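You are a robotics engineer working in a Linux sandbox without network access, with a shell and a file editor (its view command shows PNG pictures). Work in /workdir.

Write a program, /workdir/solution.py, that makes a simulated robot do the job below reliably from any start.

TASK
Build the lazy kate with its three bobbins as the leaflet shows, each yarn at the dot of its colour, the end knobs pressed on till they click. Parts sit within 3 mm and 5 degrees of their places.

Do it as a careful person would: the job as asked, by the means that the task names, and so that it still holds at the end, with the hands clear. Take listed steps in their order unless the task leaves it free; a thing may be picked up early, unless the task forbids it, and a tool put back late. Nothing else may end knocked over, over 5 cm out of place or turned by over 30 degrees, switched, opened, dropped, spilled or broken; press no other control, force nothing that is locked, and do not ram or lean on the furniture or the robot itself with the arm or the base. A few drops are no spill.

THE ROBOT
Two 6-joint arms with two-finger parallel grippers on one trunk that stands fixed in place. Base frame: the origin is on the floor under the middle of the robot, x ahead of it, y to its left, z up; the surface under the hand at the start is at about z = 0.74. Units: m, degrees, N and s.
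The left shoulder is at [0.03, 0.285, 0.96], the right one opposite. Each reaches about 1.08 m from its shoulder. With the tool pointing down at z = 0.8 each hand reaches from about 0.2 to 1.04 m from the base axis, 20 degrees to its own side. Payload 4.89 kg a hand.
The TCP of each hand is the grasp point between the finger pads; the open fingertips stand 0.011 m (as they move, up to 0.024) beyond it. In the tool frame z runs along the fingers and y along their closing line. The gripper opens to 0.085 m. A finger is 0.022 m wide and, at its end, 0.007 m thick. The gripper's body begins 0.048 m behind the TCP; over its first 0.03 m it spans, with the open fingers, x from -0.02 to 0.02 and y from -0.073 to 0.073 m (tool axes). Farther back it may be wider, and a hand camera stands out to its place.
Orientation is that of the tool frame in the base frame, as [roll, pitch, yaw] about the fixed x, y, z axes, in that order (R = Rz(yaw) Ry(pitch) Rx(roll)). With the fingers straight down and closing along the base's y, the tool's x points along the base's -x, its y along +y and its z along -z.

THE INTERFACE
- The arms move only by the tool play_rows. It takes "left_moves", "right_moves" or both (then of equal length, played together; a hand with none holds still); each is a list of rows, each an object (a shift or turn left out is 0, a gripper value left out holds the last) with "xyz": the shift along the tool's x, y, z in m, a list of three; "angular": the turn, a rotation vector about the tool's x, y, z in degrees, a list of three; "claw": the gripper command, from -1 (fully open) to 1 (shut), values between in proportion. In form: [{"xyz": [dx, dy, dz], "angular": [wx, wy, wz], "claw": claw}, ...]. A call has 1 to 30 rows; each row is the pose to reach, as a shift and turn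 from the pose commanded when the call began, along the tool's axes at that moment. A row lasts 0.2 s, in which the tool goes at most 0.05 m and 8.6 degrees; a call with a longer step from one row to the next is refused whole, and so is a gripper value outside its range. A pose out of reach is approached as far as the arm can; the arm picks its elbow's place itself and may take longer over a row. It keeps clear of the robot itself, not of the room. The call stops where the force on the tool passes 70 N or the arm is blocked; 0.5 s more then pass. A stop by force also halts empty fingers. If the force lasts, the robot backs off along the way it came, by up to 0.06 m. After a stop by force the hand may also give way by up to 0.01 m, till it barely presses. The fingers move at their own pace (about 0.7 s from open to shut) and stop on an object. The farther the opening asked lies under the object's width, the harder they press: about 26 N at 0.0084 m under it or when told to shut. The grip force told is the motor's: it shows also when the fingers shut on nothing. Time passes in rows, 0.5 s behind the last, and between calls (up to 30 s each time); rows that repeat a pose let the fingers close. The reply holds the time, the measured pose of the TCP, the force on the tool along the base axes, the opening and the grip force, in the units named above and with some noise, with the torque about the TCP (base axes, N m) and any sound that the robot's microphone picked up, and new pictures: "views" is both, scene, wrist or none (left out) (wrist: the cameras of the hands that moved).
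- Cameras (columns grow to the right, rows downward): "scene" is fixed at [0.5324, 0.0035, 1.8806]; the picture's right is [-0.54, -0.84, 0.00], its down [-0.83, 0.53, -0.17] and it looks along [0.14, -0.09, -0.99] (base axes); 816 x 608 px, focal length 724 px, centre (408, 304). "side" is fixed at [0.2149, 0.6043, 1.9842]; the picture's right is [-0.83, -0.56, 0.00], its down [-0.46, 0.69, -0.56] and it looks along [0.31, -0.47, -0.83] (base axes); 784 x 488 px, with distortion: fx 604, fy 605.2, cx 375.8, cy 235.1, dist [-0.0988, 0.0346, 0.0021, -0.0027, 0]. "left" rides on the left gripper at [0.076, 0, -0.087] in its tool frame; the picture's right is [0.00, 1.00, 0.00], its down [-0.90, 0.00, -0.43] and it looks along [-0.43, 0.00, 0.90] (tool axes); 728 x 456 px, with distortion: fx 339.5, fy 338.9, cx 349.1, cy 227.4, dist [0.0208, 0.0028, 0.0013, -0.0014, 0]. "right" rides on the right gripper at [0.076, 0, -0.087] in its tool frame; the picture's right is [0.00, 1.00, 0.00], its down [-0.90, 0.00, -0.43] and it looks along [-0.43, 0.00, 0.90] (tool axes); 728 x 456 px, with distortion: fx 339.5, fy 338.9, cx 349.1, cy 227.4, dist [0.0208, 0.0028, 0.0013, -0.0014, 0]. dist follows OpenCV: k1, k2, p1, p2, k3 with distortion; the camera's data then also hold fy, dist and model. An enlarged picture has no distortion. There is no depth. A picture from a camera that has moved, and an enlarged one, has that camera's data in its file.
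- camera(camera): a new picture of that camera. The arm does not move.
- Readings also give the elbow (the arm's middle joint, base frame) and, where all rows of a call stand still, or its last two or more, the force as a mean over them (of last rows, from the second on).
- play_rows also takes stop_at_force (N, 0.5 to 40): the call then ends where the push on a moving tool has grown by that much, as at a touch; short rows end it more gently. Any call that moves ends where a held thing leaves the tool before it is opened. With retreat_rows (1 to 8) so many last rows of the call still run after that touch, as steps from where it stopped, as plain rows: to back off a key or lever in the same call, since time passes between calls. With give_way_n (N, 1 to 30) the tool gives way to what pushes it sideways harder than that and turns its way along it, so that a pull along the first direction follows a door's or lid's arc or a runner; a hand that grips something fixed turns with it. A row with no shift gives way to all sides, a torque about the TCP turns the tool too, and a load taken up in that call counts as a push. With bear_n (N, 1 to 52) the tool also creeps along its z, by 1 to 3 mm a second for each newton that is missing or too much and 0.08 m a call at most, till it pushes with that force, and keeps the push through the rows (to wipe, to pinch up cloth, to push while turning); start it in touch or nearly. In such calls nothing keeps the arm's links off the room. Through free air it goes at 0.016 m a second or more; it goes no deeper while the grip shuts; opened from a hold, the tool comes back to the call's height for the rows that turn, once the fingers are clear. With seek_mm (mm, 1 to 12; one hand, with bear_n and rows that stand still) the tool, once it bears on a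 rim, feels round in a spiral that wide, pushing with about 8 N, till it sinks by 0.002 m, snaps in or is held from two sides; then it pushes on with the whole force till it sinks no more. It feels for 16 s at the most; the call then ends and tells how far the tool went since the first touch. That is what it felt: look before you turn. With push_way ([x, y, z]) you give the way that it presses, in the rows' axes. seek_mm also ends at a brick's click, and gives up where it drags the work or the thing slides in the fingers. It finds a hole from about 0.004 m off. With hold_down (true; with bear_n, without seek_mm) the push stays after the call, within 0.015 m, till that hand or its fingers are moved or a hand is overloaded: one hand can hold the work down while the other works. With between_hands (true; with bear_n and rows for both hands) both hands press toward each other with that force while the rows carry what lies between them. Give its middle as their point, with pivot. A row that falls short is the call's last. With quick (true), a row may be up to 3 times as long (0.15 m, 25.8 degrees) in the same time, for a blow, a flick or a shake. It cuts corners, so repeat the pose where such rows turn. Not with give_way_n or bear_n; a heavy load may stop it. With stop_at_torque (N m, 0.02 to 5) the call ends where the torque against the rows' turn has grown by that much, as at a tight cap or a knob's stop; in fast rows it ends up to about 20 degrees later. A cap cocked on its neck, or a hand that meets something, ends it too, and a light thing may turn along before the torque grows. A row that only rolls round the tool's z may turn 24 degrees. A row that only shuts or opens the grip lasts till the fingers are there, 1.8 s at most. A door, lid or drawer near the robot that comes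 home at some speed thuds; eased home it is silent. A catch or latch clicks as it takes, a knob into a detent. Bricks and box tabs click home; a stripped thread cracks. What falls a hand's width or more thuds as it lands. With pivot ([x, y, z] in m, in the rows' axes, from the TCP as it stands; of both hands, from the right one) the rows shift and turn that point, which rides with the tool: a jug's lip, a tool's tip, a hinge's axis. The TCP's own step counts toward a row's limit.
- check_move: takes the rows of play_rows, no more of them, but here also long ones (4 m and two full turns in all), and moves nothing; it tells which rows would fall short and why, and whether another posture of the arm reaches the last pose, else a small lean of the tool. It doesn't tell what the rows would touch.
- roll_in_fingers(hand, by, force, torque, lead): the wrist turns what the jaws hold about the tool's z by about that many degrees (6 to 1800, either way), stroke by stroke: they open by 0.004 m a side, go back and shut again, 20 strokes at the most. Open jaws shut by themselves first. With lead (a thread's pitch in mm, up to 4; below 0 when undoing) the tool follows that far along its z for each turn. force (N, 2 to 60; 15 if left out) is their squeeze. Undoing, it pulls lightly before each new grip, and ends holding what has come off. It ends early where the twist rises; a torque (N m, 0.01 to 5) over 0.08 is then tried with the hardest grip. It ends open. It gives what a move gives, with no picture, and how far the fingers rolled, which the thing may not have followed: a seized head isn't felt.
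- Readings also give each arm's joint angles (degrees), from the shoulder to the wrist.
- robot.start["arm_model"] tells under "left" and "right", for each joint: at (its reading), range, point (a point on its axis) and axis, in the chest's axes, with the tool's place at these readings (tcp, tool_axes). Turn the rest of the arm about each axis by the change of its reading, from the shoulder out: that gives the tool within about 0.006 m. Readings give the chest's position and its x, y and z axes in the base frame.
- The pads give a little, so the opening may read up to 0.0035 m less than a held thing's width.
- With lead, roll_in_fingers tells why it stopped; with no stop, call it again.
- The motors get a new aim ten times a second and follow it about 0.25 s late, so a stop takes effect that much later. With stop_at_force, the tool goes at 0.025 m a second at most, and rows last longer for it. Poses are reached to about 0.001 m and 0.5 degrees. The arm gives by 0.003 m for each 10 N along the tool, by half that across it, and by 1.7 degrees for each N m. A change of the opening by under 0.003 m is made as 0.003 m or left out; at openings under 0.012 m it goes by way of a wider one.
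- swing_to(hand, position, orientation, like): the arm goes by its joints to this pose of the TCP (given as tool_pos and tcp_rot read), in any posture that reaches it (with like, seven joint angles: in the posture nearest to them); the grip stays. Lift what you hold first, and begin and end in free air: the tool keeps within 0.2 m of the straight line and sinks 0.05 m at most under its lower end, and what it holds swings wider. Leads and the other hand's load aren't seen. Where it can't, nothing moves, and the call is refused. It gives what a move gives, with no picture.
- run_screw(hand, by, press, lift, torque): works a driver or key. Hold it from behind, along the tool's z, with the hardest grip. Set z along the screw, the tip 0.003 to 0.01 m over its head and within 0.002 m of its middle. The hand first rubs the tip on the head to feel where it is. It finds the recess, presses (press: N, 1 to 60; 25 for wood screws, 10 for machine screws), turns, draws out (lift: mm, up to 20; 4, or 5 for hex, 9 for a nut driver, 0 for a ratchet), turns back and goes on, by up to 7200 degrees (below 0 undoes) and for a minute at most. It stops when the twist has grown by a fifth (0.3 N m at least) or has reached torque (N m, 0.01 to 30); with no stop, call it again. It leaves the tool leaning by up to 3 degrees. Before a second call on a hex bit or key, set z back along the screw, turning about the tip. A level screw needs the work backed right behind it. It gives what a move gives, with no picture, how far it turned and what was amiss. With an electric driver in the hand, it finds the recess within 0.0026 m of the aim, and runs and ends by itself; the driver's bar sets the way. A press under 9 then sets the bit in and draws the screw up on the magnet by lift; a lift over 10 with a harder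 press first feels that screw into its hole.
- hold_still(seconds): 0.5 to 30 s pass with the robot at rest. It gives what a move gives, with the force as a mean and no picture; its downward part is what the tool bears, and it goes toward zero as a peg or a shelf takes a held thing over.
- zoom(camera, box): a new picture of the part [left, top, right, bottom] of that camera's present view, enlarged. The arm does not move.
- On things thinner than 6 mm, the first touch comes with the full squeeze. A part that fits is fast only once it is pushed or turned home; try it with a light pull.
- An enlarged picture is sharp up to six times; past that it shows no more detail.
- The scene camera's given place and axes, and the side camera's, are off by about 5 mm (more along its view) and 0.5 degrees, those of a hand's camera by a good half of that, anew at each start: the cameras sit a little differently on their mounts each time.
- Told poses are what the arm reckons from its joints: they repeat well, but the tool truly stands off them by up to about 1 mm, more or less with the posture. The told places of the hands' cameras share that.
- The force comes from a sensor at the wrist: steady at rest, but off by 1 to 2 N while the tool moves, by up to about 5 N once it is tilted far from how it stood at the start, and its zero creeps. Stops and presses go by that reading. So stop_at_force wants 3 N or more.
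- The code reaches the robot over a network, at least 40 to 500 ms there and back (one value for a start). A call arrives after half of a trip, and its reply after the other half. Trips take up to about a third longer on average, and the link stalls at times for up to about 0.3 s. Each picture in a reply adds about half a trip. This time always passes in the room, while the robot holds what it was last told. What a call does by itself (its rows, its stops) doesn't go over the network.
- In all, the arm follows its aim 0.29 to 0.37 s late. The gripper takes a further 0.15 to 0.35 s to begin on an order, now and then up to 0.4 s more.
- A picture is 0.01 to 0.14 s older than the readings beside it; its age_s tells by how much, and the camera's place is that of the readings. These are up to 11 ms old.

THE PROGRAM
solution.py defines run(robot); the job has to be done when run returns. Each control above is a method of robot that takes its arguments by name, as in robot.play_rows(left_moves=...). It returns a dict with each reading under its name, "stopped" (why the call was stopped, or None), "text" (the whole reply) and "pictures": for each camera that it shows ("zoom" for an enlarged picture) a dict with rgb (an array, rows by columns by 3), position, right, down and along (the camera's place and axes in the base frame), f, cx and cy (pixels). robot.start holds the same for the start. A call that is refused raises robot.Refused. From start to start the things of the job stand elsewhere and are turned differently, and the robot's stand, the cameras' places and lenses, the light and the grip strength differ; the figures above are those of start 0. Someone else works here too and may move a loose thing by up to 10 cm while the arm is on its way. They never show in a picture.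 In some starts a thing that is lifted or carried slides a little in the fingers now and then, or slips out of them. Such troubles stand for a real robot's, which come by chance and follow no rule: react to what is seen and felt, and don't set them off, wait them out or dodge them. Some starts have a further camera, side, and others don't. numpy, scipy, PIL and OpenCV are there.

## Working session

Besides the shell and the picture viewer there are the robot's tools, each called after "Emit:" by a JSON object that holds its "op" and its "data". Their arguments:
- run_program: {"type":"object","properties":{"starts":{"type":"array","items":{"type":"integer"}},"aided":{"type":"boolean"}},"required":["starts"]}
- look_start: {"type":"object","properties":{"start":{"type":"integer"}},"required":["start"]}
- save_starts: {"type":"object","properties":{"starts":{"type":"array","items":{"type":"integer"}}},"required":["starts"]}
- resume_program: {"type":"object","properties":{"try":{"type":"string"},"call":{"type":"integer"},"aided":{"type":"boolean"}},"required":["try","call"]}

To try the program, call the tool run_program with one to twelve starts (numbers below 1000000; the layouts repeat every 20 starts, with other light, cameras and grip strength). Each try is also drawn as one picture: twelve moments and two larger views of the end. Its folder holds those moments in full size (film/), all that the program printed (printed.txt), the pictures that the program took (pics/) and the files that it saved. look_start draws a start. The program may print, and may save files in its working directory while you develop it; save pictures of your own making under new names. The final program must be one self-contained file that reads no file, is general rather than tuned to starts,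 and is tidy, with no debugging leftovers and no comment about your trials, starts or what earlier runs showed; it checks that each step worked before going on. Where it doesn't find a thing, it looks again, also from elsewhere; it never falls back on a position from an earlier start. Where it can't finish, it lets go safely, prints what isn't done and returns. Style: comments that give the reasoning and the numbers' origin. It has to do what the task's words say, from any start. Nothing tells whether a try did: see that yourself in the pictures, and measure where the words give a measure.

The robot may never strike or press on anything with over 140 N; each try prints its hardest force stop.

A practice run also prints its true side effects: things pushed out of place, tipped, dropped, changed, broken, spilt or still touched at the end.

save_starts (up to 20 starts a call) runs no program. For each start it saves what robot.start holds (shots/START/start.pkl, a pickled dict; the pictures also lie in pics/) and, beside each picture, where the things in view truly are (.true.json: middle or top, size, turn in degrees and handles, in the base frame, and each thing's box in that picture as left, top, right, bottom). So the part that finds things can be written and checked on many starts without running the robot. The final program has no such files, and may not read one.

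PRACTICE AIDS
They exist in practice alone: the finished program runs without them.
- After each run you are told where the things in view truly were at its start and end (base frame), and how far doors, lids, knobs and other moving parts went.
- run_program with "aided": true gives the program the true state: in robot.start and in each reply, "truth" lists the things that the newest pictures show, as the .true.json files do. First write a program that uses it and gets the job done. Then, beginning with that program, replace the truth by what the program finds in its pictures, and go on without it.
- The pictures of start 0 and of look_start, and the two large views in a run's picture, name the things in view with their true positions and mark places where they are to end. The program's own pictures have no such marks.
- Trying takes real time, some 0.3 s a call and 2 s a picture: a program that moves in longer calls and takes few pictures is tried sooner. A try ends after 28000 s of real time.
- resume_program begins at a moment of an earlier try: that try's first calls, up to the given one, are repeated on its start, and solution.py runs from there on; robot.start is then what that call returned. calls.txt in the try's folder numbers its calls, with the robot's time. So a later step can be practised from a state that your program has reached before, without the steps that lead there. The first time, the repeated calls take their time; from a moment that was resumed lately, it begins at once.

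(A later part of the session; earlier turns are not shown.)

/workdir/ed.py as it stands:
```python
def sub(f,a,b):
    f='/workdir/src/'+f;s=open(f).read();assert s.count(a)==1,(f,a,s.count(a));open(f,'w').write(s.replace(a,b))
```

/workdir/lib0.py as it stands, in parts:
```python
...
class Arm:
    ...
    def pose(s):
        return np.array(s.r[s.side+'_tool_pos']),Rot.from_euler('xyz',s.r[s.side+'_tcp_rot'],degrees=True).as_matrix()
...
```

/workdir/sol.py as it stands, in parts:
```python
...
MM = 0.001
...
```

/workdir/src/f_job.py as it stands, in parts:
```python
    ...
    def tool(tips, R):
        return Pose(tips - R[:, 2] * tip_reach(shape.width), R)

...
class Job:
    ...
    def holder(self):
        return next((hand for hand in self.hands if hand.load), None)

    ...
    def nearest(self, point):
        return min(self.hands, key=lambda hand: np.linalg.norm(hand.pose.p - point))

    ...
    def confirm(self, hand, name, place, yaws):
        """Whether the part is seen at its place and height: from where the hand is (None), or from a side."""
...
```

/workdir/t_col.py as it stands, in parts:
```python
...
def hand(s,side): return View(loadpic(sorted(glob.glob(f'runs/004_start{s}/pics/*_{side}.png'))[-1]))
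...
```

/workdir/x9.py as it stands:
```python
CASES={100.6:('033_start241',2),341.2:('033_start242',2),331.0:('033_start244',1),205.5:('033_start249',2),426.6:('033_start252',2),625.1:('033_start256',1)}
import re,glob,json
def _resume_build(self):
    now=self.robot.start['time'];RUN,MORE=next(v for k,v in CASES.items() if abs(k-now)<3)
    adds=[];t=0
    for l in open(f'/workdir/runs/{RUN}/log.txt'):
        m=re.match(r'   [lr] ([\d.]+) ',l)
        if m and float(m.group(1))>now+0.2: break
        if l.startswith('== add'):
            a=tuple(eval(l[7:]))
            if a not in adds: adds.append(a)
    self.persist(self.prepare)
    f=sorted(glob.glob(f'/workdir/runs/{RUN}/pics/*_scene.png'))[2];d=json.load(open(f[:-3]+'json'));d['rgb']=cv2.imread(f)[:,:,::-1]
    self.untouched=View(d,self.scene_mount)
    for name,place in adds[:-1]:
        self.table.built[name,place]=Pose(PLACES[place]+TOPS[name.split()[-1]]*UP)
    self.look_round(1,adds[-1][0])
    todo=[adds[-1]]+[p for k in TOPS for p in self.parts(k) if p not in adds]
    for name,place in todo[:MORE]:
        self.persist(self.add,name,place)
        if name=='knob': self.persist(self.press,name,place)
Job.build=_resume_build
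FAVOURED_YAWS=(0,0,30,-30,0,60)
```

```bash
cd /workdir && sed -n 1,340p src/f_job.py
```

```text
# ----------------------------------------------------------------- the job

# The leaflet's steps in their order, with how high each layer's top ends over the base. The bar
# rests on the rods' shoulders, 3 mm clear of the flanges.
TOPS = {kind: top * MM for kind, top in
        dict(rod=131, washer=9, whorl=23, core=93, flange=103, bar=118, knob=141).items()}
BITES = {"rod": 52 * MM, "core": 25 * MM, "knob": 18 * MM}     # how far the fingertips reach down a tall part
SAFE_HEIGHT = 0.19          # over the table: the finished kate is 169 mm high
SPARE = 12 * MM             # by so much the fingers open wider than a part
SEEN = 0.2                  # the agreement from which a thing counts as seen
FAVOURED_YAWS = 0, 0, 30, -30, 0, 60, -60, 0       # one for each attempt at a step, so that it is tried from other sides too


def parking(hand):
    """Out of the other arm's way and of the scene camera's view of the base. A load stays over the table."""
    if hand.load:
        return Pose([0.62, 0.45 * hand.outward, 1.08], hand.aim.R)
    return Pose([0.33, 0.55 * hand.outward, 1.12], pointing_down(0))


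def grasps(thing, favoured=0):
    """The ways to take a thing: (cost, tool pose). Leaning, and turning from the favoured yaw, cost a little."""
    shape = thing.shape

    def tool(tips, R):
        return Pose(tips - R[:, 2] * tip_reach(shape.width), R)

    if thing.lies:
        # Leaning 45 degrees toward its top, the hand can stand it up. From above it can only move it.
        # A rod is too thin for leaning fingers.
        ways = [(0, 0, 45, min(22 * MM, shape.height / 2))] + [(0, 180, 45, shape.height - 22 * MM)] * (shape is CORE)
        ways += [(6 + abs(lean) / 10 + rank, half, lean, shape.height / 2 + off * MM) for half in (0, 180) for lean in (0, -20, 20)
                 for rank, off in enumerate((0, 30, 55, -30, -55) if shape is ROD else (0,))]
        toward = heading(thing.pose.axis) if thing.pose.axis[2] > -0.9 else 0       # any way will do if it is upside down
        for cost, half, lean, below_top in ways:
            R = pointing_down(toward + half, lean)
            room = shape.radius - 1.5 * MM - 11 * MM * abs(np.sin(np.radians(lean)))
            if abs(heading(-R[:, 0])) <= 110 and room > 0:
                yield cost, tool(thing.pose(-below_top * UP) + R[:, 2] * min(14 * MM, room / -R[2, 2]), R)
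        return
    along, askew = half_turn(heading(thing.pose.R[:, 0])), swing(UP, thing.pose.axis)
    # The bar is taken off its middle, toward the hand's camera, which then sees an end hole.
    yaws, offs = ([along], (18, 41, 64)) if shape is BAR else (range(-110, 111, 10), (0,))
    for yaw, off, lean in itertools.product(yaws, offs, (0, -15, 15, -30, 30)):
        # The lower corner of the 22 mm wide fingers stays 2 mm over what the thing stands on.
        bite = min(BITES.get(thing.kind, 1), shape.height - 2 * MM - 11 * MM * abs(np.sin(np.radians(lean))))
        if bite > 4 * MM:
            R = askew @ pointing_down(yaw, lean)
            # The hand comes straight down, so its fingers should close level even on a thing that leans.
            cost = abs(yaw - favoured) / 60 + abs(lean) / 5 + (off - offs[0]) / 10 + 20 * abs(R[2, 1])
            yield cost, tool(thing.pose(-bite * UP) - askew @ turn(UP, yaw)[:, 0] * off * MM, R)


def plain_grip(name):
    """How a standing part sits in the fingers when it is taken from straight above."""
    thing = Thing(name, Pose())
    return Load.taken(thing, min(grasps(thing), key=lambda grasp: grasp[0])[1])


def opening_for(thing):
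    return min(thing.shape.width + SPARE, FULL_OPEN)


class Job:
    def __init__(self, robot):
        self.robot = robot
        # A picture that shows nothing of what is sought may also leave a sum with no answer.
        self.mishaps = Setback, robot.Refused, ValueError, IndexError, cv2.error
        self.left, self.right = self.hands = [Hand(robot, "left"), Hand(robot, "right")]
        self.table = Table()
        self.scene_mount = Pose()
        self.untouched = None   # the scene camera's view before any part was taken
        self.yarns = []         # the dots' colours, place by place
        self.favoured = 0       # the yaw that the hands take where they are free to choose
        self.aimed_at = None    # the part last carried toward its place
        self.clicked = set()    # the places whose knobs were heard to click

    # Getting about

    def travel(self, hand, *targets, opening=None):
        """Straight up, across over everything, and down through the targets."""
        self.park(self.other(hand))
        self.fly(hand, *targets, opening=opening)

    def other(self, hand):
        return self.left if hand is self.right else self.right

    def fly(self, hand, *targets, opening=None):
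        ends = hand.aim, targets[0]
        height = max(self.safe_level(hand, end) for end in ends)
        while True:
            over = [hand.within_reach(end.raised(max(0, height - end.p[2]))) for end in ends]
            way = [over[0].nudged(k * over[0].offset_to(over[1])) for k in np.linspace(0.1, 0.9, 9)]
            if height > 1.1 or not self.table.leaflet or all(clearance(tool, FULL_OPEN, [self.table.leaflet]) > 20 * MM for tool in way):
                break
            height += 30 * MM
        legs = [[via] * int(via.p[2] > end.p[2] + 3 * MM) for via, end in zip(over, ends)]
        yaws = [heading(-end.R[:, 0]) for end in ends]
        # The last joint cannot turn through the half turn, so a wide turn is led the other way round.
        halfway = [Pose(way[4].p, pointing_down(np.mean(yaws)))] * int(abs(yaws[1] - yaws[0]) > 150)
        legs = legs[0] + halfway + legs[1]
        if hand.aim.p[2] < height - 40 * MM:        # ease off the surface, or out of a socket
            hand.move(hand.aim.raised(24 * MM), *legs, *targets, step=[12 * MM] + [FAST] * (len(legs) + len(targets)), opening=opening)
        else:
            hand.move(*legs, *targets, opening=opening)

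    def safe_level(self, hand, tool):
        """The TCP's height at which the fingers and their load, turned like tool, pass over everything."""
        lowest = (hand.load.hull @ tool.R[2]).min() if hand.load else 0
        return self.table.level + SAFE_HEIGHT + max(tip_reach(0), 10 * MM - lowest)

    def park(self, hand):
        if np.linalg.norm(hand.pose.p - parking(hand).p) > 30 * MM:
            self.fly(hand, parking(hand))

    def holder(self):
        return next((hand for hand in self.hands if hand.load), None)

    # Finding the base and the parts

    def scene(self):
        for hand in self.hands:
            self.park(hand)
        return View(self.robot.camera(camera="scene")["pictures"]["scene"], self.scene_mount)

    def hand_charts(self):
        """Wide views from the hands, for what the scene camera does not show."""
        for hand, x, y in itertools.product(self.hands, (0.62, 0.8), (0.4, 0.1)):
            self.travel(hand, hand.within_reach(Pose([x, y * hand.outward, self.table.level + 0.34], pointing_down(0))))
            yield Chart(hand.look())

    def prepare(self):
        """Measure the base and, on it, how each camera truly sits. Then list the parts."""
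        self.table = table = Table()
        for chart in itertools.chain([Chart(self.scene())], self.hand_charts()):
            table.leaflet = table.leaflet or chart.leaflet(table.level)
            table.find_base(chart)
            if table.base:
                break
        else:
            raise Setback("the base is not to be seen")
        views = self.calibrate(self.right) + self.calibrate(self.left)
        table.level = table.base.p[2] - BASE.height

        # Of the three dots, blue has the most blue against red, and yellow the least blue against green.
        tints = np.median([tint_of(view.sample(view.blurred(1.5), view.project(table.base(DOTS)))) for view in views], axis=0)
        blue, yellow = np.argmax(tints[:, 1] - tints[:, 0]), np.argmin(tints[:, 1])
        if blue == yellow or np.ptp(tints[:, 1]) < 0.5:
            raise Setback("the dots' colours are unclear")
        self.yarns = ["blue" if place == blue else "yellow" if place == yellow else "red" for place in range(3)]

        view = self.scene()
        seen, score = fit([view], BASE, [table.base], grid(24 * MM, 2 * MM), 2 * MM, [10 * MM, 10 * MM, 15 * MM, 0.5, 0.5, 1])
        if score > SEEN:
            view.camera = table.base * seen.inverse() * view.camera
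            self.scene_mount = view.told.inverse() * view.camera
        self.untouched = view
        table.survey(Chart(view))

    def calibrate(self, hand):
        """Five views of the base, from different sides and angles, fix both its pose and the camera's mount."""
        base, views, matches = self.table.base, [], []
        for yaw, lean, distance, off in ((0, 0, 0.34, 17), (-70, 0, 0.28, 17), (0, 20, 0.28, 10), (70, 0, 0.28, 17), (0, -20, 0.28, 22)):
            self.travel(hand, hand.within_reach(camera_on(base.p, pointing_down(yaw, lean), distance, off)), opening=FULL_OPEN)
            view = hand.look(base.p, 0.11 if views else 0.15)
            turns = [0] if views else [by + half for by in (-3, -1.5, 0, 1.5, 3) for half in (0, 180)]
            poses = [resting(BASE, turn(UP, by) @ base.R, base(BASE.middle), base.p[2] - BASE.height) for by in turns]
            seen, score = fit([view], BASE, poses, grid((10 if views else 24) * MM, 1.5 * MM), 1.5 * MM, [5 * MM] * 3 + [0.5, 0.5, 1])
            if score < SEEN:
                raise Setback("the base is not where it was")
            if not views:
                base = Pose(seen.p, turn(UP, heading(seen.R[:, 0])))
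            views.append(view)
            matches.append(view.match(BASE, seen, 1.5, 0.7))

        def unpack(x):
            return Pose().nudged(x[:6]), base.nudged(np.r_[x[6:9], 0, 0, x[9]])

        def errors(x):
            mount, pose = unpack(x)
            return np.concatenate([misfit(view, m, pose, view.told * mount) * np.sqrt(m[3]) for view, m in zip(views, matches)])

        best = least_squares(errors, np.zeros(10), loss="soft_l1", f_scale=0.2, x_scale=1e-3)
        if np.median(abs(best.fun)) > 0.8:      # pixels; views that agree leave about 0.3
            raise Setback("the views of the base disagree")
        hand.mount, self.table.base = unpack(best.x)
        return views

    def sight_base(self, hand, point, margin):
        """Correct the base's place from a picture of the part round this point."""
        base, *built = self.table.kate()
        view = hand.look(point, margin)
        view.blockers += [(thing.shape, thing.pose) for thing in built]
        poses = [base.pose.nudged(np.radians([0, 0, 0, 0, 0, by])) for by in (0, -2, 2)]
        pose, score = fit([view], BASE, poses, grid(12 * MM, 1.2 * MM), 1.2 * MM, [3 * MM, 3 * MM, 0, 0, 0, 2])
        if score < SEEN:
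            raise Setback("the base is not where it was")
        self.table.base = pose

    def look_round(self, attempt, name):
        """After a setback nothing is taken to be where it was. If a part is lost or setbacks go on, the hands look too."""
        table, holder, base = self.table, self.holder(), self.table.base
        chart = Chart(self.scene())
        table.find_base(chart)
        if not holder:
            table.survey(chart)
            if SHAPES[name] in DISCS and table.lacks(name, 0.3):
                table.note(table.find_fallen(chart, self.untouched, name))
        if not holder and (attempt % 3 == 0 or table.lacks(name, PLAUSIBLE)):
            for chart in self.hand_charts():
                table.supplement(chart, [name])
        if table.base is not base or attempt % 3 == 2:
            hand, yaw = holder or self.nearest(table.base.p), half_turn(heading(table.base.R[:, 1]))
            self.travel(hand, hand.within_reach(camera_on(table.base.p, pointing_down(yaw), 0.45, 8)))
            self.sight_base(hand, table.base.p, 0.16)

    def nearest(self, point):
        return min(self.hands, key=lambda hand: np.linalg.norm(hand.pose.p - point))

    def locate(self, views, thing, span):
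        """A loose thing's pose from close views. Which level it rests on, and how, is tried out too."""
        shape, floors = thing.shape, self.table.floors(thing.middle, 25 * MM)
        if thing.kind == "rod":
            shape, floors = rod_top(ROD.height - SOCKET_DEPTH), [self.table.level + THICK_TRAY.height]
        middle = thing.pose(shape.middle)

        def guesses(turns, floors):
            for R, floor in itertools.product(turns, floors):
                height = resting(shape, R, middle, floor)(shape.middle)[2]
                yield resting(shape, R, views[0].at_height(middle, height), floor)

        if shape is BAR or thing.lies:
            turns = [turn(UP, by) @ thing.pose.R for by in range(-8, 9, 1 if shape is BAR else 4)]
        else:
            turns = [np.eye(3), thing.pose.R]
        step = min(MM, shape.width / 16)        # or a rod's tip is taken for its shoulder
        pose, score = fit(views, shape, guesses(turns, floors), grid(span, step), step, [2 * MM, 2 * MM, MM, 1, 1, 3])

        # A rod may lean in its socket, and other parts on a board's edge. A knob looks much alike however it has fallen.
        if shape is not BAR and (score < 1.5 * SEEN or shape is KNOB or shape in DISCS and len(floors) > 1):
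            tilts = {"rod": (1.5,), "knob": (90, 179)}.get(thing.kind, (10, 20, 30, 45, 60, 75, 90))
            turns = [turn(UP, way) @ turn([0, 1, 0], tilt) for tilt in tilts for way in range(0, 360, 15 if 40 < tilt < 140 else 30)]
            step = np.clip(shape.width / 30, 0.5 * MM, 1.5 * MM)
            other = fit(views, shape, guesses(turns, floors), grid(span, step), step, [3 * MM] * 3 + [8] * 3)
            pose, score = other if other[1] > 1.15 * score else (pose, score)
        if score < SEEN:
            raise Setback(f"the {thing.name} is not where it was")
        if angle_between(pose.axis, UP) < (1 if thing.kind == "rod" else 4):     # within the fit's noise
            pose = Pose(pose.p, swing(pose.axis, UP) @ pose.R)
        return Thing(thing.name, pose, thing.score)

    def locate_lying_rod(self, hand, thing):
        """Its ends lie where the lines of sight from two places, 70 mm to either side of it, meet."""
        across, sightings = unit(np.cross(UP, thing.pose.axis)), []
        over = hand.aim.shifted((across + thing.pose.axis) * self.favoured * 0.6 * MM)     # other attempts see other things behind it
        for side in (-1, 1):
            hand.move(hand.within_reach(over.shifted(across * side * 70 * MM)))
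            view = hand.look(thing.hull, 45 * MM)
            sightings.append((view.camera.p, *streak(view, thing)))
        eyes, ends, thicknesses = map(np.array, zip(*sightings))
        head, foot = [crossing(eyes, ends[:, end]) for end in np.argsort(thicknesses.sum(axis=0))]
        if abs(np.linalg.norm(head - foot) - ROD.height) > 8 * MM:
            raise Setback("the rod is not where it was")
        # What it mirrors seems to lie over its axis, so it is let down until it touches something.
        line = np.linspace(head, foot, 40)
        gap = min(other.distance(line).min() for other in self.table.things()) - ROD.radius
        top = line.mean(axis=0) + unit(head - foot) * ROD.height / 2 - np.clip(gap, 0, 4 * MM) * UP
        return Thing("rod", Pose(top, swing(UP, head - foot)), thing.score)

    # Taking and putting down

    def options(self, hand, thing, place):
        """The grasps as (rating, gap to other things, tool pose), the best first.

        A tight gap counts against a grasp, and so does an arm that is stretched, here or at the thing's place."""
        others = [other for other in self.table.things() if other.distance(thing.middle) < 0.25]
        rated = []
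        for cost, tool in sorted(grasps(thing, self.favoured), key=lambda grasp: grasp[0]):
            if rated and cost > min(option[0] for option in rated) + 3.1:
                break
            gap = clearance(tool, opening_for(thing), others)
            stretch = hand.overreach(tool)
            if not thing.lies:
                stretch += self.stance(hand, Load.taken(thing, tool), place)[0]
            elif thing.shape is ROD:
                stretch += self.stance(self.other(hand), plain_grip("rod"), place)[0]
            rated.append((cost + stretch / (2 * MM) + max(0, 7 - gap / MM) + 10 * (gap < MM), gap, tool))
        return sorted(rated, key=lambda option: option[0])

    def pick(self, name, place):
        """Go to the likeliest such part, measure it from high up and again from just above, and grip it."""
        table, thing = self.table, self.table.visit(name)
        if thing is None:
            raise Setback(f"no {name} is to be seen")
        hand = min(self.hands, key=lambda hand: self.options(hand, thing, place)[0][0] - 5 * hand.outward * (thing.middle - table.base.p)[1])
        self.park(self.other(hand))

        def approach():
            reachable = (option for option in self.options(hand, thing, place) if hand.reaches(option[2]))
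            _, gap, grasp = next(reachable, (0, 0, Pose(thing.middle, pointing_down(0))))
            tips = gripper(round(opening_for(thing) / MM))[1]
            hover = grasp.raised(thing.hull[:, 2].max() + 12 * MM - grasp(tips)[:, 2].min())
            return grasp, gap, hover, hand.within_reach(hover.raised(max(0.11, self.safe_level(hand, hover) - hover.p[2])))

        def hover_over():
            grasp, gap, hover, high = approach()
            if gap < 0.8 * MM or clearance(hover, opening_for(thing), table.things()) < 2 * MM:
                self.draw_out(thing)
                raise Setback(f"the {name} had to be drawn into the open")
            astray = np.linalg.norm(hand.aim.offset_to(hover) * [1, 1, 0, 0.2, 0.2, 0.2])
            if astray > 1.5 * MM or hand.aim.p[2] > hover.p[2] + 10 * MM:
                hand.move(*[high] * int(astray > 20 * MM), hover)
            return grasp

        high = approach()[3]
        if high.R[2, 0] < -0.3:     # with the camera's side so low, it would look past the thing
            high = hand.within_reach(Pose(high.p, pointing_down(heading(-high.R[:, 0]))))
        if clearance(high, opening_for(thing), table.things()) < 2 * MM:
            raise Setback(f"what looked like a {name} is behind the leaflet")
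        self.travel(hand, high, opening=opening_for(thing))
        if thing.lies and name == "rod":
            thing = self.locate_lying_rod(hand, thing)
        else:
            views = [hand.look(thing.hull, 20 * MM)]
            thing = self.locate(views, thing, 14 * MM)
        if name != "rod":       # from close by a rod mirrors the dark hand, and shows worse
            hover_over()
            close = hand.look(thing.hull, 8 * MM)
            if close.hidden(thing.hull, [(built.shape, built.pose) for built in table.kate()[1:]]).mean() < 0.3:
                thing = self.locate(views + [close], thing, 4 * MM)
        grasp = hover_over()
        hand.move(grasp, step=5 * MM, stop_at_force=8)
        if hand.pose.p[2] > grasp.p[2] + 3 * MM:
            raise Setback(f"the fingers met something on their way to the {name}")
        hand.move(hand.aim, opening=0)
        if not hand.grips(thing.shape):
            hand.move(hand.aim, opening=opening_for(thing))
            raise Setback(f"the fingers did not close on the {name}")
```

```bash
cd /workdir && sed -n 341,700p src/f_job.py
```

```text
        hand.load = Load.taken(thing, hand.pose)
        table.visited.pop()
        way_up = thing.hull + np.arange(0, SAFE_HEIGHT, 8 * MM)[:, None, None] * UP
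        if any(built.distance(way_up).min() < 4 * MM for built in table.kate()[1:]):        # it would take a bobbin along
            hand.move(hand.aim.shifted(20 * MM * table.open_way(thing, range(0, 360, 15)) + 3 * MM * UP), step=5 * MM)
        return hand

    def draw_out(self, thing):
        """Where no grasp has room or is in reach, the shut fingertips bear on the part and slide it to a better place."""
        things, axis = self.table.things(), thing.pose.axis
        top = thing.middle + UP / max(np.hypot(*axis[:2]) / thing.shape.half[1], abs(axis[2]) / thing.shape.half[2])
        # Across its axis, a part that lies or stands on its rim would only roll.
        way = 50 * MM * self.table.open_way(thing, heading(axis) + np.arange(0, 360, 15 if abs(axis[2]) > 0.8 else 180))
        touches = []
        for yaw, lean in itertools.product(range(-105, 106, 15), (0, -25, 25, -45, 45)):
            ends = [pressing(point, yaw, lean) for point in (top, top + way)]
            gap = min(clearance(end, 0, things) for end in ends)
            touches += [(abs(yaw) / 60 + abs(lean) / 10 + max(0, 12 - gap / MM) + max(map(hand.overreach, ends)) / (2 * MM), hand, ends[0])
                        for hand in self.hands if gap > 2 * MM]
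        for _, hand, tool in sorted(touches, key=lambda touch: touch[0]):
            if hand.reaches(tool):
                self.travel(hand, tool.raised(30 * MM), opening=0)
                hand.move(tool.raised(-8 * MM), step=2.5 * MM, stop_at_force=4)
                if hand.pose.p[2] - tool.p[2] > thing.hull[:, 2].max() - top[2] + 3 * MM:
                    raise Setback(f"the fingers met something on their way to the {thing.name}")
                hand.move(hand.aim.shifted(way), step=4 * MM, bear_n=5, push_way=(-hand.aim.R[2]).tolist())
                return
        raise Setback(f"the hands cannot get at the {thing.name}")

    def release(self, hand):
        """Open, and rise clear."""
        opening, hand.load = opening_for(hand.load), None
        high = hand.within_reach(hand.aim.raised(max(50 * MM, self.safe_level(hand, hand.aim) - hand.aim.p[2])))
        hand.move(hand.aim, hand.aim.raised(24 * MM), high, step=[FAST, 12 * MM, FAST], opening=opening)

    def put_down(self, hand, place):
        """Stand the load on a free spot; or, if the grip does not allow that, lay it where a better grip can be had."""
        load, table = hand.load, self.table
        turns = [load.upright(yaw) if load.tilt < 55 else load.level(yaw) for yaw in (0, 45, -45, 90, -90)]
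        for spot, R in itertools.product(table.free_spots([0.68, 0.3 * hand.outward]), turns):
            floor = table.floors(spot, 0)[0]
            thing = Thing(load.name, resting(load.shape, R @ load.pose.R, spot, floor))
            others = [other for other in table.things() if other.hull[:, 2].max() > floor + 2 * MM]
            if (any(table.floors(point, 8 * MM) != [floor] for point in thing.hull[::1 + len(thing.hull) // 24])
                    or any(min(other.distance(thing.hull).min(), thing.distance(other.hull).min()) < 18 * MM for other in others)):
                continue
            tool = thing.pose * load.pose.inverse()
            if clearance(tool, opening_for(load), others) > 8 * MM and self.options(hand, thing, place)[0][0] < (2 if load.tilt > 55 and load.kind != "rod" else 8) and hand.reaches(tool):
                self.travel(hand, tool.raised(15 * MM))
                hand.move(tool.raised(-8 * MM), step=2.5 * MM, stop_at_force=4)
                self.release(hand)
                table.loose.append(thing)
                return
        raise Setback(f"there is no room to put the {load.name} down")

    def hand_over(self, giver, place):
        """Pass a rod that is held crosswise to the other hand, which takes it by its top. Returns that hand.

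        The rod slants at 45 degrees in free air, so that each hand leans by only that much."""
        taker, grip = self.other(giver), plain_grip("rod")
        slant = turn([1, 0, 0], -45 * taker.outward)        # tips a rod's top toward the taker
        top = np.array([0.6, 0.05 * taker.outward, self.table.level + 0.36])
        taking = Pose(top, slant @ pointing_down(-90 * taker.outward) @ grip.pose.R) * grip.pose.inverse()
        R = min([slant.T @ pointing_down(yaw) for yaw in (-90, 90)], key=lambda R: angle_between(R @ giver.load.pose.axis, slant[:, 2]))
        R = swing(R @ giver.load.pose.axis, slant[:, 2]) @ R
        self.travel(giver, Pose(top - R @ giver.load.pose.p, R))
        self.fly(taker, taking * Pose([0, 0, -0.09]), opening=opening_for(grip))
        taker.move(taking * Pose([0, 0, -0.06]))
        taker.move(taking, step=5 * MM, stop_at_force=6)
        if not taker.reply["stopped"]:
            taker.move(taker.aim, opening=0)
        if not taker.grips(ROD):
            taker.move(taker.aim, taking * Pose([0, 0, -0.09]), opening=opening_for(grip))
            self.put_down(giver, place)
            raise Setback("the other hand did not get hold of the rod")
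        taker.load, giver.load = Load.taken(giver.carried(), taker.pose), None
        giver.move(giver.aim, giver.aim * Pose([0, 0, -0.06]), step=15 * MM, opening=opening_for(grip))
        return taker

    # Putting together

    def gauge(self, hand):
        """Measure how the load sits in the fingers, since it may have slid or tipped between the pads."""
        held, closing = hand.carried(), hand.pose.R[:, 1]
        shape = held.shape.squashed(1, hand.opening / held.shape.width, 1) if held.kind == "washer" else held.shape
        view = hand.look(held.hull, 18 * MM, at_load=True)
        # A shift along the line of sight changes the picture least, and so is tried in five times longer steps.
        sight = unit(held.middle - view.camera.p)
        ways = [np.cross(sight, closing), closing, 5 * sight]

        def fitted(pose, spans, odds):
            pose, score = fit([view], shape, [pose], grid(np.array(spans) * MM, 0.4 * MM, ways), 0.4 * MM, [1.5 * MM] * 3 + [1.5] * 3)
            return pose, score * odds

        slid = fitted(held.pose, [15, 1.2, 2.8], 0.9)
        fits = [fitted(held.pose, [2, 1.6, 0], 1), slid]
        middle = Pose(slid[0](held.shape.middle))
        for ticks in (-4, -3, -2, -1, 1, 2, 3, 4):      # a tick moves its rim by 2 mm
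            by = ticks * min(0.075, 2 * MM / np.linalg.norm(held.shape.half[::2]))
            tipped = middle.nudged(np.r_[0, 0, 0, closing * by]) * middle.inverse() * slid[0]
            tipped, _ = search([view], shape, [tipped], grid(np.array([6, 0, 2]) * MM, 0.8 * MM, ways), 0.8 * MM)
            fits.append(fitted(tipped, [1.2, 0.4, 1.2], 0.86))
        pose, score = max(fits, key=lambda found: found[1])
        if score < SEEN:
            raise Setback(f"the {held.name} is not seen clearly in the fingers")
        hand.load = Load(held.name, hand.pose.inverse() * pose)

    def gauge_rod(self, hand):
        """A polished rod mirrors what is round it, and only its head shows well. That gives the line of
        sight on which the head lies; a touch of the foot can tell the rest."""
        held = hand.carried()
        view = hand.look(held.pose.p, 24 * MM, at_load=True)
        shifts = grid(np.array([1.8, 22]) * MM, 0.25 * MM, [hand.pose.R[:, 1], held.pose.axis])
        pose, score = fit([view], ROD_HEAD, [held.pose], shifts, 0.25 * MM, [0.2 * MM] * 3 + [0] * 3)
        if score > 1.25 * SEEN:
            hand.load = Load("rod", hand.pose.inverse() * pose)

    def gauge_foot(self, hand, waiting):
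        """Measure a rod's slant between the pads on its foot. That shows but faintly against the
        wood, so it is seen against two patches of it, to either side of the hole."""
        load, views = hand.load, []
        for side in (-1, 1):
            hand.move(waiting * Pose([0, side * 14 * MM, 0]))
            view = hand.look(hand.pose(load.foot), 24 * MM, at_load=True)
            view.camera, view.blockers = hand.pose.inverse() * view.camera, []      # the foot rests in the tool frame
            views.append(view)
        shifts = grid(np.array([16, 1.5]) * MM, 0.3 * MM, load.pose.R.T[:2])
        pose, score = search(views, ROD_FOOT, [load.pose], shifts, 0.3 * MM)
        if score > 1.5 * SEEN:
            axis = load.pose.p - pose(-ROD.height * UP)
            hand.load = Load("rod", Pose(load.pose.p, swing(load.pose.axis, axis) @ load.pose.R))

    def bare_length(self, place):
        """How much of the rod still shows."""
        return TOPS["rod"] - max([0] + [pose.p[2] for (name, at), pose in self.table.built.items()
                                        if name != "rod" and (at == place or name == "bar")])

    def stance(self, hand, load, place):
        """Where to hold a load so that the camera sees both it and its place: (overreach, yaw, tool pose).

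        A rod waits 55 mm over its hole; the rest 30 mm over the rod's tip and 35 mm aside."""
        base, stances = self.table.base, []
        yaws = sorted(range(90, -91, -30), key=lambda yaw: abs(yaw - self.favoured))
        for yaw in [half_turn(heading(base.R[:, 0]))] if load.kind == "bar" else yaws:
            over = load.over(base(PLACES[place] + (55 * MM if load.kind == "rod" else TOPS["rod"] + 30 * MM) * UP), yaw)
            inward = np.copysign(1, turn(UP, yaw)[:, 1] @ (hand.shoulder - base.p))
            aside = {"rod": [0, 0, 0], "bar": [0, 48 * inward, 0]}.get(load.kind, [35, 0, 0])
            waiting = over.shifted(turn(UP, yaw) @ aside * MM)
            stances.append((max(hand.overreach(over), hand.overreach(waiting)), yaw, waiting))
        return min(stances, key=lambda stance: stance[0])

    def sight_tip(self, hand, place):
        """Measure a rod's tip, and take the base to stand right under it."""
        known, length = self.table.base * Pose(PLACES[place] + TOPS["rod"] * UP), min(self.bare_length(place), 45 * MM)
        view = hand.look([known.p, known(-length * UP)], 14 * MM)
        tip, score = fit([view], rod_top(length), [known], grid(5 * MM, 0.4 * MM), 0.4 * MM, [2 * MM, 2 * MM, 0.3 * MM, 0.5, 0.5, 0])
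        if score < 0.75 * SEEN:     # it mirrors the wood round it
            raise Setback("a rod's tip is not where it should be")
        self.table.base = self.table.base.shifted((tip.p - known.p) * [1, 1, 0])
        return tip.p

    def poise(self, hand, entry, within):
        """Come to rest, lined up, a little over the pose in which the load enters."""
        hand.move(entry.raised(22 * MM), entry.raised(12 * MM), step=[FAST, 10 * MM])
        hand.line_up(entry, hand.load.foot, within)

    def lower(self, hand, entry, depth):
        """Feel the load down to depth under entry at the most, slowly where chamfers meet. Returns how far it sank."""
        over = hand.pose.p[2] - entry.p[2]
        stages = (2 * MM, 4 * MM), (-min(6 * MM, depth), 1.6 * MM), (-depth, 5 * MM if depth > 40 * MM else 2.5 * MM)
        levels, steps = zip(*[(level, step) for level, step in stages if level < over])
        hand.move(*[hand.aim.raised(level - over) for level in levels], step=steps, stop_at_force=7)
        return entry.p[2] - hand.pose.p[2]

    def plant(self, hand, place, yaw, probe):
        """Stand a rod in its hole. Returns whether it went in."""
        self.gauge_rod(hand)
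        self.sight_base(hand, self.table.base(PLACES[place]), 75 * MM)
        load, waiting = hand.load, hand.aim
        entry = load.over(self.table.base(PLACES[place]) + turn(UP, yaw)[:, 0] * probe * 3 * MM, yaw)
        self.poise(hand, entry, 0.6 * MM)
        sunk = self.lower(hand, entry, HOLE_DEPTH + 17 * MM)
        if sunk > HOLE_DEPTH - 7 * MM:
            return True
        # The foot has met the base's top, which shows where on its line of sight the head truly is.
        sight = load.pose.p - CAMERA_AT
        hand.load = Load("rod", load.pose.shifted(sight * np.clip(sunk, -9 * MM, 6 * MM) / (sight @ load.pose.axis)))
        hand.move(hand.aim.raised(40 * MM), step=15 * MM)
        self.gauge_foot(hand, waiting)
        return False

    def thread(self, hand, place, yaw, probe):
        """Lead a part down its rod as far as the hand has room. Returns whether it went on."""
        self.gauge(hand)
        load, tip = hand.load, self.sight_tip(hand, place)
        # How far off its bore still finds the tip, whose flat end has a radius of 1.8 mm.
        play = (1.3 if load.kind == "knob" else 3) * MM
        entry, depth = load.over(tip + turn(UP, yaw)[:, 0] * probe * play, yaw), self.bare_length(place) + MM
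        while depth > 5 * MM and clearance(entry.raised(-depth), opening_for(load), self.table.kate()) < 2.5 * MM:
            depth -= 2 * MM
        self.poise(hand, entry, 0.3 * play)
        needed = min(depth - 3 * MM, (8 if load.kind == "knob" else 20) * MM)       # a knob meets its catch 11 mm down
        return self.lower(hand, entry, depth) > needed

    def bridge(self, hand, place, yaw, probe):
        """Lay the bar over the three rods. Returns whether it went on.

        Its holes find a tip from 1.5 mm off, and each tip has 1.2 mm of play. So all three are
        measured, from higher up and farther aside, where the hand hides none of them."""
        waiting, (along, across, _) = hand.aim, turn(UP, yaw).T
        aside = across * np.copysign(55 * MM, across @ (waiting.p - self.table.base.p))
        hand.move(hand.within_reach(waiting.shifted(aside + 0.115 * UP)))
        tips = np.array([self.sight_tip(hand, each) for each in range(3)])
        row = turn(UP, heading(tips[2] - tips[0]))
        middles = tips @ row - PLACES       # where each tip would have the bar's middle, in the row's axes
        middle = row @ (middles.min(axis=0) + middles.max(axis=0)) / 2

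        # The tip under the camera and the bar, seen together from close by, tie the row to the hand.
        hand.move(waiting)
        self.gauge(hand)
        load, near = hand.load, int(np.argmin(tips @ along))
        middle += self.sight_tip(hand, near) - tips[near] + along * probe * 0.7 * MM
        entry = load.over(middle, yaw + half_turn(heading(row[:, 0]) - heading(load.upright(yaw) @ load.pose.R[:, 0])))
        self.poise(hand, entry, 0.4 * MM)

        # Were one end to miss, the bar would tip in the pads and wedge on the other rods. So it first goes
        # just past the tips' 3 mm cones. There a miss bears 1.2 N or more, on an arm of about 0.1 m.
        free = hand.burden()
        self.lower(hand, entry, 4.5 * MM)
        if hand.reply["stopped"] or abs(hand.burden() - free) @ [1, 1 / 0.1] > 1.8:
            return False
        return self.lower(hand, entry, self.bare_length(place) + MM) > 20 * MM

    def insert(self, hand, place):
        """After two misses the aim is varied between the pads, the way in which the camera judges worst."""
        means = {"rod": self.plant, "bar": self.bridge}.get(hand.load.kind, self.thread)
        for probe in (0, 0, 1, -1, 0, 2, -2):
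            _, yaw, waiting = self.stance(hand, hand.load, place)
            self.travel(hand, hand.within_reach(waiting))
            if means(hand, place, yaw, probe):
                return
        if hand.load.kind != "rod":
            self.put_down(hand, place)
        raise Setback("a part did not go in")

    def confirm(self, hand, name, place, yaws):
        """Whether the part is seen at its place and height: from where the hand is (None), or from a side."""
        thing = Thing(name, self.table.base * Pose(PLACES[place] + TOPS[name.split()[-1]] * UP))
        shape = rod_top(TOPS["rod"]) if name == "rod" else thing.shape
        for yaw in yaws:
            if yaw is not None or name == "bar":
                above = thing.pose.p * [1, 1, 0] + (self.table.level + SAFE_HEIGHT + 75 * MM) * UP
                self.travel(hand, hand.within_reach(Pose(above, pointing_down(yaw or 0))), opening=FULL_OPEN)
            view = hand.look(thing.pose(shape.hull), 12 * MM)
            pose, score = fit([view], shape, [thing.pose], grid(np.array([1.6, 1.6, 4]) * MM, 0.8 * MM, np.eye(3)), 0.8 * MM, [MM, MM, 2 * MM, 1, 1, 1])
            if score > SEEN and np.all(abs(pose.p - thing.pose.p) < np.array([3, 3, 4.5]) * MM):
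                self.table.add(thing, place)
                return True
        return False

    def add(self, name, place):
        # A part that was let go or lost over its place may have ended there after all.
        if self.aimed_at == (name, place) and not self.holder():
            self.aimed_at = None
            if self.confirm(self.nearest(self.table.base.p), name, place, (0, 60)):
                return
        hand = self.holder() or self.pick(name, place)
        for _ in range(2):      # a part that lay on its side is stood up, after being moved if need be
            if hand.load.tilt > 38 and name == "rod" and np.hypot(*hand.load.pose.p[:2]) > BITES["rod"] + 15 * MM:
                hand = self.hand_over(hand, place)
            elif hand.load.tilt > 38:
                self.put_down(hand, place)
                hand = self.pick(name, place)
        self.aimed_at = name, place
        self.insert(hand, place)
        self.release(hand)
        if not self.confirm(hand, name, place, (None, 0, 60, -60)):
            raise Setback(f"the {name} is not seen in its place")

    def press(self, name, place):
        """The pads would slide along a knob before it clicks, so the shut fingertips push on its top."""
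        top = self.table.base(PLACES[place] + TOPS[name] * UP)
        hand = self.nearest(top)
        for lean in (0, -15, -30):      # leaning back, the arm reaches farther
            tool = pressing(top, heading(top - hand.shoulder), lean)
            if not hand.overreach(tool.raised(25 * MM)):
                break
        hand.clicks = 0
        self.travel(hand, tool.raised(8 * MM), opening=0)
        for force in (34, 40):      # push fits take 30 N at the most
            # The arm gives 3 mm for each 10 N, so the rows have to lead well past the knob's top.
            hand.move(tool.raised(-35 * MM), step=1.5 * MM, stop_at_force=force)
            hand.move(tool.raised(25 * MM))
            if hand.clicks:
                self.clicked.add(place)
                return

    def persist(self, step, *part):
        for attempt, self.favoured in enumerate(FAVOURED_YAWS):
            try:
                if attempt and part:
                    self.look_round(attempt, part[0])
                return step(*part)
            except self.mishaps as setback:
                print("Setback:", setback)
        raise Setback(f"{len(FAVOURED_YAWS)} attempts failed")

    def parts(self, kind):
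        return [(f"{self.yarns[place]} core" if kind == "core" else kind, place) for place in ([1] if kind == "bar" else range(3))]

    def build(self):
        self.persist(self.prepare)
        for kind in TOPS:
            # A lying part goes last, when the others have left room to stand it up.
            for name, place in sorted(self.parts(kind), key=lambda part: any(thing.lies for thing in self.table.loose if thing.name == part[0])):
                self.persist(self.add, name, place)
                if kind == "knob":
                    self.persist(self.press, name, place)

    def undone(self):
        if not self.yarns:
            return ["the whole build"]
        return ([f"{name} at the {self.yarns[place]} dot" for kind in TOPS for name, place in self.parts(kind) if (name, place) not in self.table.built]
                + [f"click at the {self.yarns[place]} dot" for place in range(3) if place not in self.clicked])

    def withdraw(self, hand):
        """Set down what the hand still holds, and take it clear."""
        for step in (lambda: hand.load and self.put_down(hand, 1), lambda: self.park(hand)):
            try:
                step()
            except self.mishaps as setback:
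                print("Setback:", setback)


def run(robot):
    job = Job(robot)
    try:
        job.build()
    except Setback as setback:
        print("Giving up:", setback)
    for hand in job.hands:
        job.withdraw(hand)
    print("Not done: " + ", ".join(job.undone()) if job.undone() else "The lazy kate is built.")
```

```bash
cd /workdir && python - <<'E'
from ed import sub
sub('f_job.py','''                if hand.pose.p[2] - tool.p[2] > thing.hull[:, 2].max() - top[2] + 3 * MM:
''','''                if hand.pose.p[2] - tool.p[2] > thing.hull[:, 2].max() - top[2] + 8 * MM:     # it may be propped on a washer
''')
sub('f_job.py','''        if self.aimed_at == (name, place) and not self.holder():
            self.aimed_at = None
            if self.confirm(self.nearest(self.table.base.p), name, place, (0, 60)):
                return
''','''        if self.aimed_at == (name, place) and not self.holder():
            if self.confirm(self.nearest(self.table.base.p), name, place, (0, 60)):
                return
''')
E
python build.py src/z_log.py x9.py && cat src/z_log.py x8.py sl.sh && sed -n 190,200p runs/033_start242/calls.txt | cut -c1-200; sed -n 348,356p runs/033_start256/calls.txt | cut -c1-200
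```

```text
import sys,time,traceback
np.set_printoptions(precision=4,suppress=True,linewidth=200)
_F=open('log.txt','w')
def LOG(*a): print(*a,file=_F,flush=True)
_move=Hand.move
def move(h,*t,**o):
    try: return _move(h,*t,**o)
    finally:
        r=h.reply;extra=[l for l in r['text'].split('\n') if not l.startswith(('left','right','chest','time'))]
        LOG('  ',h.side[0],r['time'],sys._getframe(1).f_code.co_name,np.round(t[-1].p,4),'e',np.round((h.pose.p-t[-1].p)*1000,1),np.degrees(t[-1].offset_to(h.pose)[3:]).round(1),'F',r[h.side+'_force'],'w',h.opening,{k:v for k,v in o.items() if k!='step'} or '',[e[:160] for e in extra] or '')
Hand.move=move
_fit=fit
def fit(views,shape,poses,shifts,step,doubt):
    t0=time.process_time();poses=list(poses);p,s=_fit(views,shape,poses,shifts,step,doubt);g=poses[len(poses)//2]
    if sys._getframe(1).f_code.co_name!='fitted' or sys._getframe(1).f_locals['odds']>0.88: LOG('    fit',sys._getframe(1).f_code.co_name,f'{s:.2f}',p.p,'d',((p.p-g.p)*1000).round(1),'lean',np.degrees(p.axis[:2]).round(1),f'n{len(poses)} {time.process_time()-t0:.1f}s')
    return p,s
def _wrap(name,after=None):
    f=getattr(Job,name)
    def g(self,*a):
        if not after: LOG('==',name,[x for x in a if isinstance(x,(str,int))])
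        try: r=f(self,*a)
        except Setback as e: LOG('!!',name,e);raise
        except Exception: LOG('!!',name,traceback.format_exc());raise
        if after: LOG('   ',name,after(self,r,*a))
        return r
    setattr(Job,name,g)
def _things(s,*a): return ' | '.join(f"{t.name} {t.middle.round(3)} {t.score:.2f}{' L' if t.lies else ''}" for t in s.table.things())
for n in('add','press','put_down','hand_over','draw_out'):_wrap(n)
_wrap('prepare',lambda s,r:(s.yarns,s.table.level,_things(s)));_wrap('look_round',lambda s,r,*a:_things(s))
_wrap('calibrate',lambda s,r,h:(h.mount.p*1000,Rotation.from_matrix(h.mount.R).as_rotvec(degrees=True),s.table.base.p,heading(s.table.base.R[:,0])))
_wrap('options',lambda s,r,h,t,p:f'{h.side} yaw {heading(-r[0][2].R[:,0]):.0f} lean {angle_between(r[0][2].axis,-UP):.0f} rating {r[0][0]:.1f} gap {r[0][1]*1000:.1f}')
_wrap('gauge',lambda s,r,h:f'{(h.load.pose.p*1000).round(1)} {np.degrees(h.load.pose.axis[:2]).round(1)} yaw {heading(h.load.pose.R[:,0]):.1f}')
_wrap('gauge_rod',lambda s,r,h:f'{(h.load.pose.p*1000).round(1)}')
_wrap('pick',lambda s,h,n,p:f'{(h.load.pose.p*1000).round(1)} {np.degrees(h.load.pose.axis[:2]).round(1)}')
_wrap('lower',lambda s,r,h,e,d,*a:f'depth {(e.p[2]-h.pose.p[2])*1000:.1f} of {d*1000:.1f} off {((e(h.load.foot)-h.pose(h.load.foot))[:2]*1000).round(1)}')
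import pickle
_LOOKS=[]
_look=Hand.look
class _Spy:
    def __init__(s,r):
        s._r=r;s.truth=None;s.n=0
        if 'left' not in r.start.get('pictures',{}) or 'right' not in r.start['pictures']:
            P={k:r.camera(camera=k)['pictures'][k] for k in('left','right')};s.start={**r.hold_still(seconds=0.5),'pictures':P}
    def __getattr__(s,k):
        v=getattr(s._r,k)
        if k in('start','Refused') or not callable(v): return v
        def f(**a):
            s.n+=1;r=v(**a)
            if k in('zoom','camera'): s.truth=r.get('truth');s.pic={q:w for q,w in list(r['pictures'].values())[0].items() if q!='rgb'}
            return r
        return f
def look(h,*a,**k):
    v=_look(h,*a,**k);who=sys._getframe(1).f_code.co_name
    _LOOKS.append(dict(who=who,n=h.robot.n,side=h.side,pose=(h.pose.p,h.pose.R),opening=h.opening,mount=(h.mount.p,h.mount.R),pic=h.robot.pic,truth=h.robot.truth,load=h.load and (h.load.name,h.load.pose.p,h.load.pose.R)))
    LOG('    look',who,'call',h.robot.n)
    T=h.robot.truth
    if T and who.startswith('gauge'):
        T=T['things'] if isinstance(T,dict) else T;m=h.carried().middle
        for t in T:
            if np.linalg.norm(np.array(t['centre'])-m)<0.04: LOG('    TRUTH',t['name'],'d',((np.array(t['centre'])-m)@h.pose.R*1000).round(1),'tilt',t.get('tilt'))
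    return v
Hand.look=look
_run=run
def run(robot):
    try: _run(_Spy(robot))
    except Exception: LOG(traceback.format_exc());raise
    finally:
FAVOURED_YAWS=FAVOURED_YAWS[:6]

_burden=Hand.burden
def burden(h):
    r=_burden(h);LOG('    burden',r);return r
Hand.burden=burden
_wrap('locate',lambda s,r,*a:f'{r.name} {r.middle} axis {r.pose.axis.round(2)}')
_wrap('locate_lying_rod',lambda s,r,*a:f'{r.name} {r.middle} axis {r.pose.axis.round(2)}')
_streak=streak
def streak(v,r):
    e,t=_streak(v,r);LOG('    streak',e.round(4).tolist(),np.round(t,2));return e,t
_wrap('gauge_foot',lambda s,r,h,w:f'{(h.load.pose.p*1000).round(1)} foot {(h.load.foot*1000).round(1)}')
_rng=[None];_left=[3]
_insert=Job.insert
def insert(self,hand,place):
    if _rng[0] is None: _rng[0]=np.random.default_rng(int(abs(self.table.base.p[0])*1e6))
    rng=_rng[0];key=(hand.load.name,place);done=self.__dict__.setdefault('_done',set())
    if key not in done and rng.random()<{'bar':0,'knob':0.1,'rod':0.05,'core':0.45}.get(hand.load.kind,0.3):
        done.add(key)
        _,yaw,waiting=self.stance(hand,hand.load,place);self.park(self.other(hand))
        high=hand.within_reach(hand.aim.raised(max(0,self.safe_level(hand,hand.aim)-hand.aim.p[2])))
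        hand.move(hand.aim.raised(24*MM),step=12*MM)
        poses=hand.rows_to([high,hand.within_reach(waiting.raised(max(0,high.p[2]-waiting.p[2])))],FAST)[:30]
        k=int(rng.integers(0,max(1,len(poses)-1)))
        rows=[hand.row(p) for p in poses];rows[k]['claw']=float(np.clip(1-2*(hand.load.shape.width+0.01)/FULL_OPEN,-1,1))
        name=hand.load.name;hand.load=None
        hand.read(self.robot.play_rows(**{hand.side+'_moves':rows}));hand.aim=hand.pose
        LOG('!! DROP',name,k,len(poses),poses[min(k+1,len(poses)-1)].p)
        raise Setback('dropped '+name)
    done.add(key)
    return _insert(self,hand,place)
Job.insert=insert
FAVOURED_YAWS=(0,0,30,-30,0,60,-60)
#!/bin/bash
# short log
sed -n '/prepare (/,$p' runs/$1/log.txt | grep "==\|!!\|locate\b\|locate_lying_rod rod\|streak\|lower depth\|pick \[\|Trace\|Error" | grep -v "fit locate" | cut -c1-150
190 331.6 s zoom
191 332.1 s check_move
192 333.9 s play_rows
193 336.3 s play_rows
194 337.9 s play_rows
195 341.2 s play_rows
196 345.2 s play_rows
197 345.4 s camera
198 353.5 s play_rows
199 353.6 s zoom
200 356.7 s play_rows
348 616.2 s play_rows
349 618.5 s play_rows
350 618.6 s zoom
351 625.1 s check_move
352 628.2 s play_rows
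353 628.3 s zoom
354 636.5 s play_rows
355 636.6 s camera
356 646.2 s check_move
```

Emit:
{"op": "resume_program", "data": {"try": "033_start242", "call": 195}}

```text
start 242: the program ran to its end; ended at 535 s after 89 calls; force stops 0; side effects: none; picture: runs/040_start242/film.png
truly, at the start (base frame, m): lazy kate base middle [0.662, -0.046, 0.756], turned 170.0 degrees; steel rod middle [0.62, 0.207, 0.822], turned -92.0 degrees; brake washer middle [0.636, 0.257, 0.772], turned -92.0 degrees; grooved whorl middle [0.618, -0.282, 0.759], turned -87.0 degrees; wound core middle [0.791, -0.336, 0.787], turned 74.0 degrees; bobbin flange middle [0.723, -0.248, 0.757], turned -75.0 degrees; steel rod middle [0.675, 0.205, 0.822], turned -92.0 degrees; brake washer middle [0.706, 0.255, 0.772], turned -92.0 degrees; grooved whorl middle [0.623, -0.369, 0.759], turned -87.0 degrees; wound core middle [0.827, -0.474, 0.787], turned -133.0 degrees; bobbin flange middle [0.709, -0.365, 0.757], turned -87.0 degrees; steel rod middle [0.73, 0.204, 0.822], turned -92.0 degrees; brake washer middle [0.776, 0.253, 0.772], turned -92.0 degrees; grooved whorl middle [0.594, -0.461, 0.759], turned 125.0 degrees; wound core middle [0.792, -0.274, 0.787], turned -87.0 degrees; bobbin flange middle [0.719, -0.476, 0.757], turned 153.0 degrees
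truly, at the end (base frame, m): lazy kate base middle [0.662, -0.045, 0.756], turned 170.0 degrees; steel rod middle [0.567, -0.035, 0.827], turned -91.0 degrees; brake washer middle [0.661, -0.051, 0.777], turned -93.0 degrees; grooved whorl middle [0.755, -0.067, 0.789], turned -82.0 degrees; wound core middle [0.791, -0.336, 0.787], turned 74.0 degrees; bobbin flange middle [0.723, -0.248, 0.757], turned -75.0 degrees; steel rod middle [0.755, -0.067, 0.827], turned -92.0 degrees; brake washer middle [0.567, -0.035, 0.777], turned -95.0 degrees; grooved whorl middle [0.661, -0.051, 0.789], turned 37.0 degrees; wound core middle [0.827, -0.474, 0.787], turned -133.0 degrees; bobbin flange middle [0.709, -0.365, 0.757], turned -87.0 degrees; steel rod middle [0.661, -0.051, 0.827], turned -91.0 degrees; grooved whorl middle [0.567, -0.035, 0.789], turned 134.0 degrees; wound core middle [0.792, -0.274, 0.787], turned -87.0 degrees; bobbin flange middle [0.719, -0.476, 0.757], turned 153.0 degrees; top rail middle [0.699, 0.37, 0.774], turned -2.0 degrees
Setback: the whorl had to be drawn into the open
Not done: red core at the red dot, yellow core at the yellow dot, blue core at the blue dot, flange at the red dot, flange at the yellow dot, flange at the blue dot, bar at the yellow dot, knob at the red dot, knob at the yellow dot, knob at the blue dot, click at the red dot, click at the yellow dot, click at the blue dot
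```

Emit:
{"op": "resume_program", "data": {"try": "033_start256", "call": 351}}

```text
start 256: the program ran to its end; ended at 772 s after 60 calls; force stops 0; side effects: none; picture: runs/041_start256/film.png
truly, at the start (base frame, m): lazy kate base middle [0.719, -0.014, 0.756], turned -55.0 degrees; steel rod middle [0.627, 0.232, 0.822], turned -100.0 degrees; brake washer middle [0.651, 0.28, 0.772], turned -100.0 degrees; grooved whorl middle [0.62, -0.268, 0.759], turned -91.0 degrees; wound core middle [0.792, -0.359, 0.787], turned -91.0 degrees; bobbin flange middle [0.707, -0.27, 0.757], turned -91.0 degrees; steel rod middle [0.682, 0.223, 0.822], turned -100.0 degrees; brake washer middle [0.72, 0.268, 0.772], turned -100.0 degrees; grooved whorl middle [0.618, -0.355, 0.759], turned -91.0 degrees; wound core middle [0.879, -0.394, 0.775], turned -19.0 degrees; bobbin flange middle [0.697, -0.362, 0.757], turned 157.0 degrees; steel rod middle [0.736, 0.213, 0.822], turned -100.0 degrees; brake washer middle [0.789, 0.255, 0.772], turned -100.0 degrees; grooved whorl middle [0.587, -0.46, 0.759], turned 125.0 degrees; wound core middle [0.794, -0.272, 0.787], turned -91.0 degrees; bobbin flange middle [0.753, -0.46, 0.757], turned 19.0 degrees
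truly, at the end (base frame, m): lazy kate base middle [0.719, -0.014, 0.756], turned -55.0 degrees; steel rod middle [0.778, -0.088, 0.827], turned -103.0 degrees; brake washer middle [0.779, -0.088, 0.777], turned -111.0 degrees; grooved whorl middle [0.779, -0.088, 0.789], turned -93.0 degrees; wound core middle [0.669, 0.067, 0.831], turned -91.0 degrees; bobbin flange middle [0.724, -0.01, 0.871], turned -92.0 degrees; steel rod middle [0.668, 0.067, 0.827], turned -100.0 degrees; brake washer middle [0.723, -0.011, 0.777], turned -121.0 degrees; grooved whorl middle [0.724, -0.011, 0.789], turned -92.0 degrees; wound core middle [0.724, -0.01, 0.831], turned -19.0 degrees; bobbin flange middle [0.668, 0.067, 0.871], turned 157.0 degrees; steel rod middle [0.724, -0.01, 0.827], turned -100.0 degrees; brake washer middle [0.668, 0.067, 0.777], turned -106.0 degrees; grooved whorl middle [0.669, 0.067, 0.789], turned 135.0 degrees; wound core middle [0.778, -0.088, 0.831], turned -91.0 degrees; bobbin flange middle [0.778, -0.088, 0.871], turned -5.0 degrees
Setback: the flange is not where it was
Setback: the flange is not where it was
Not done: bar at the yellow dot, knob at the red dot, knob at the yellow dot, knob at the blue dot, click at the red dot, click at the yellow dot, click at the blue dot
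```

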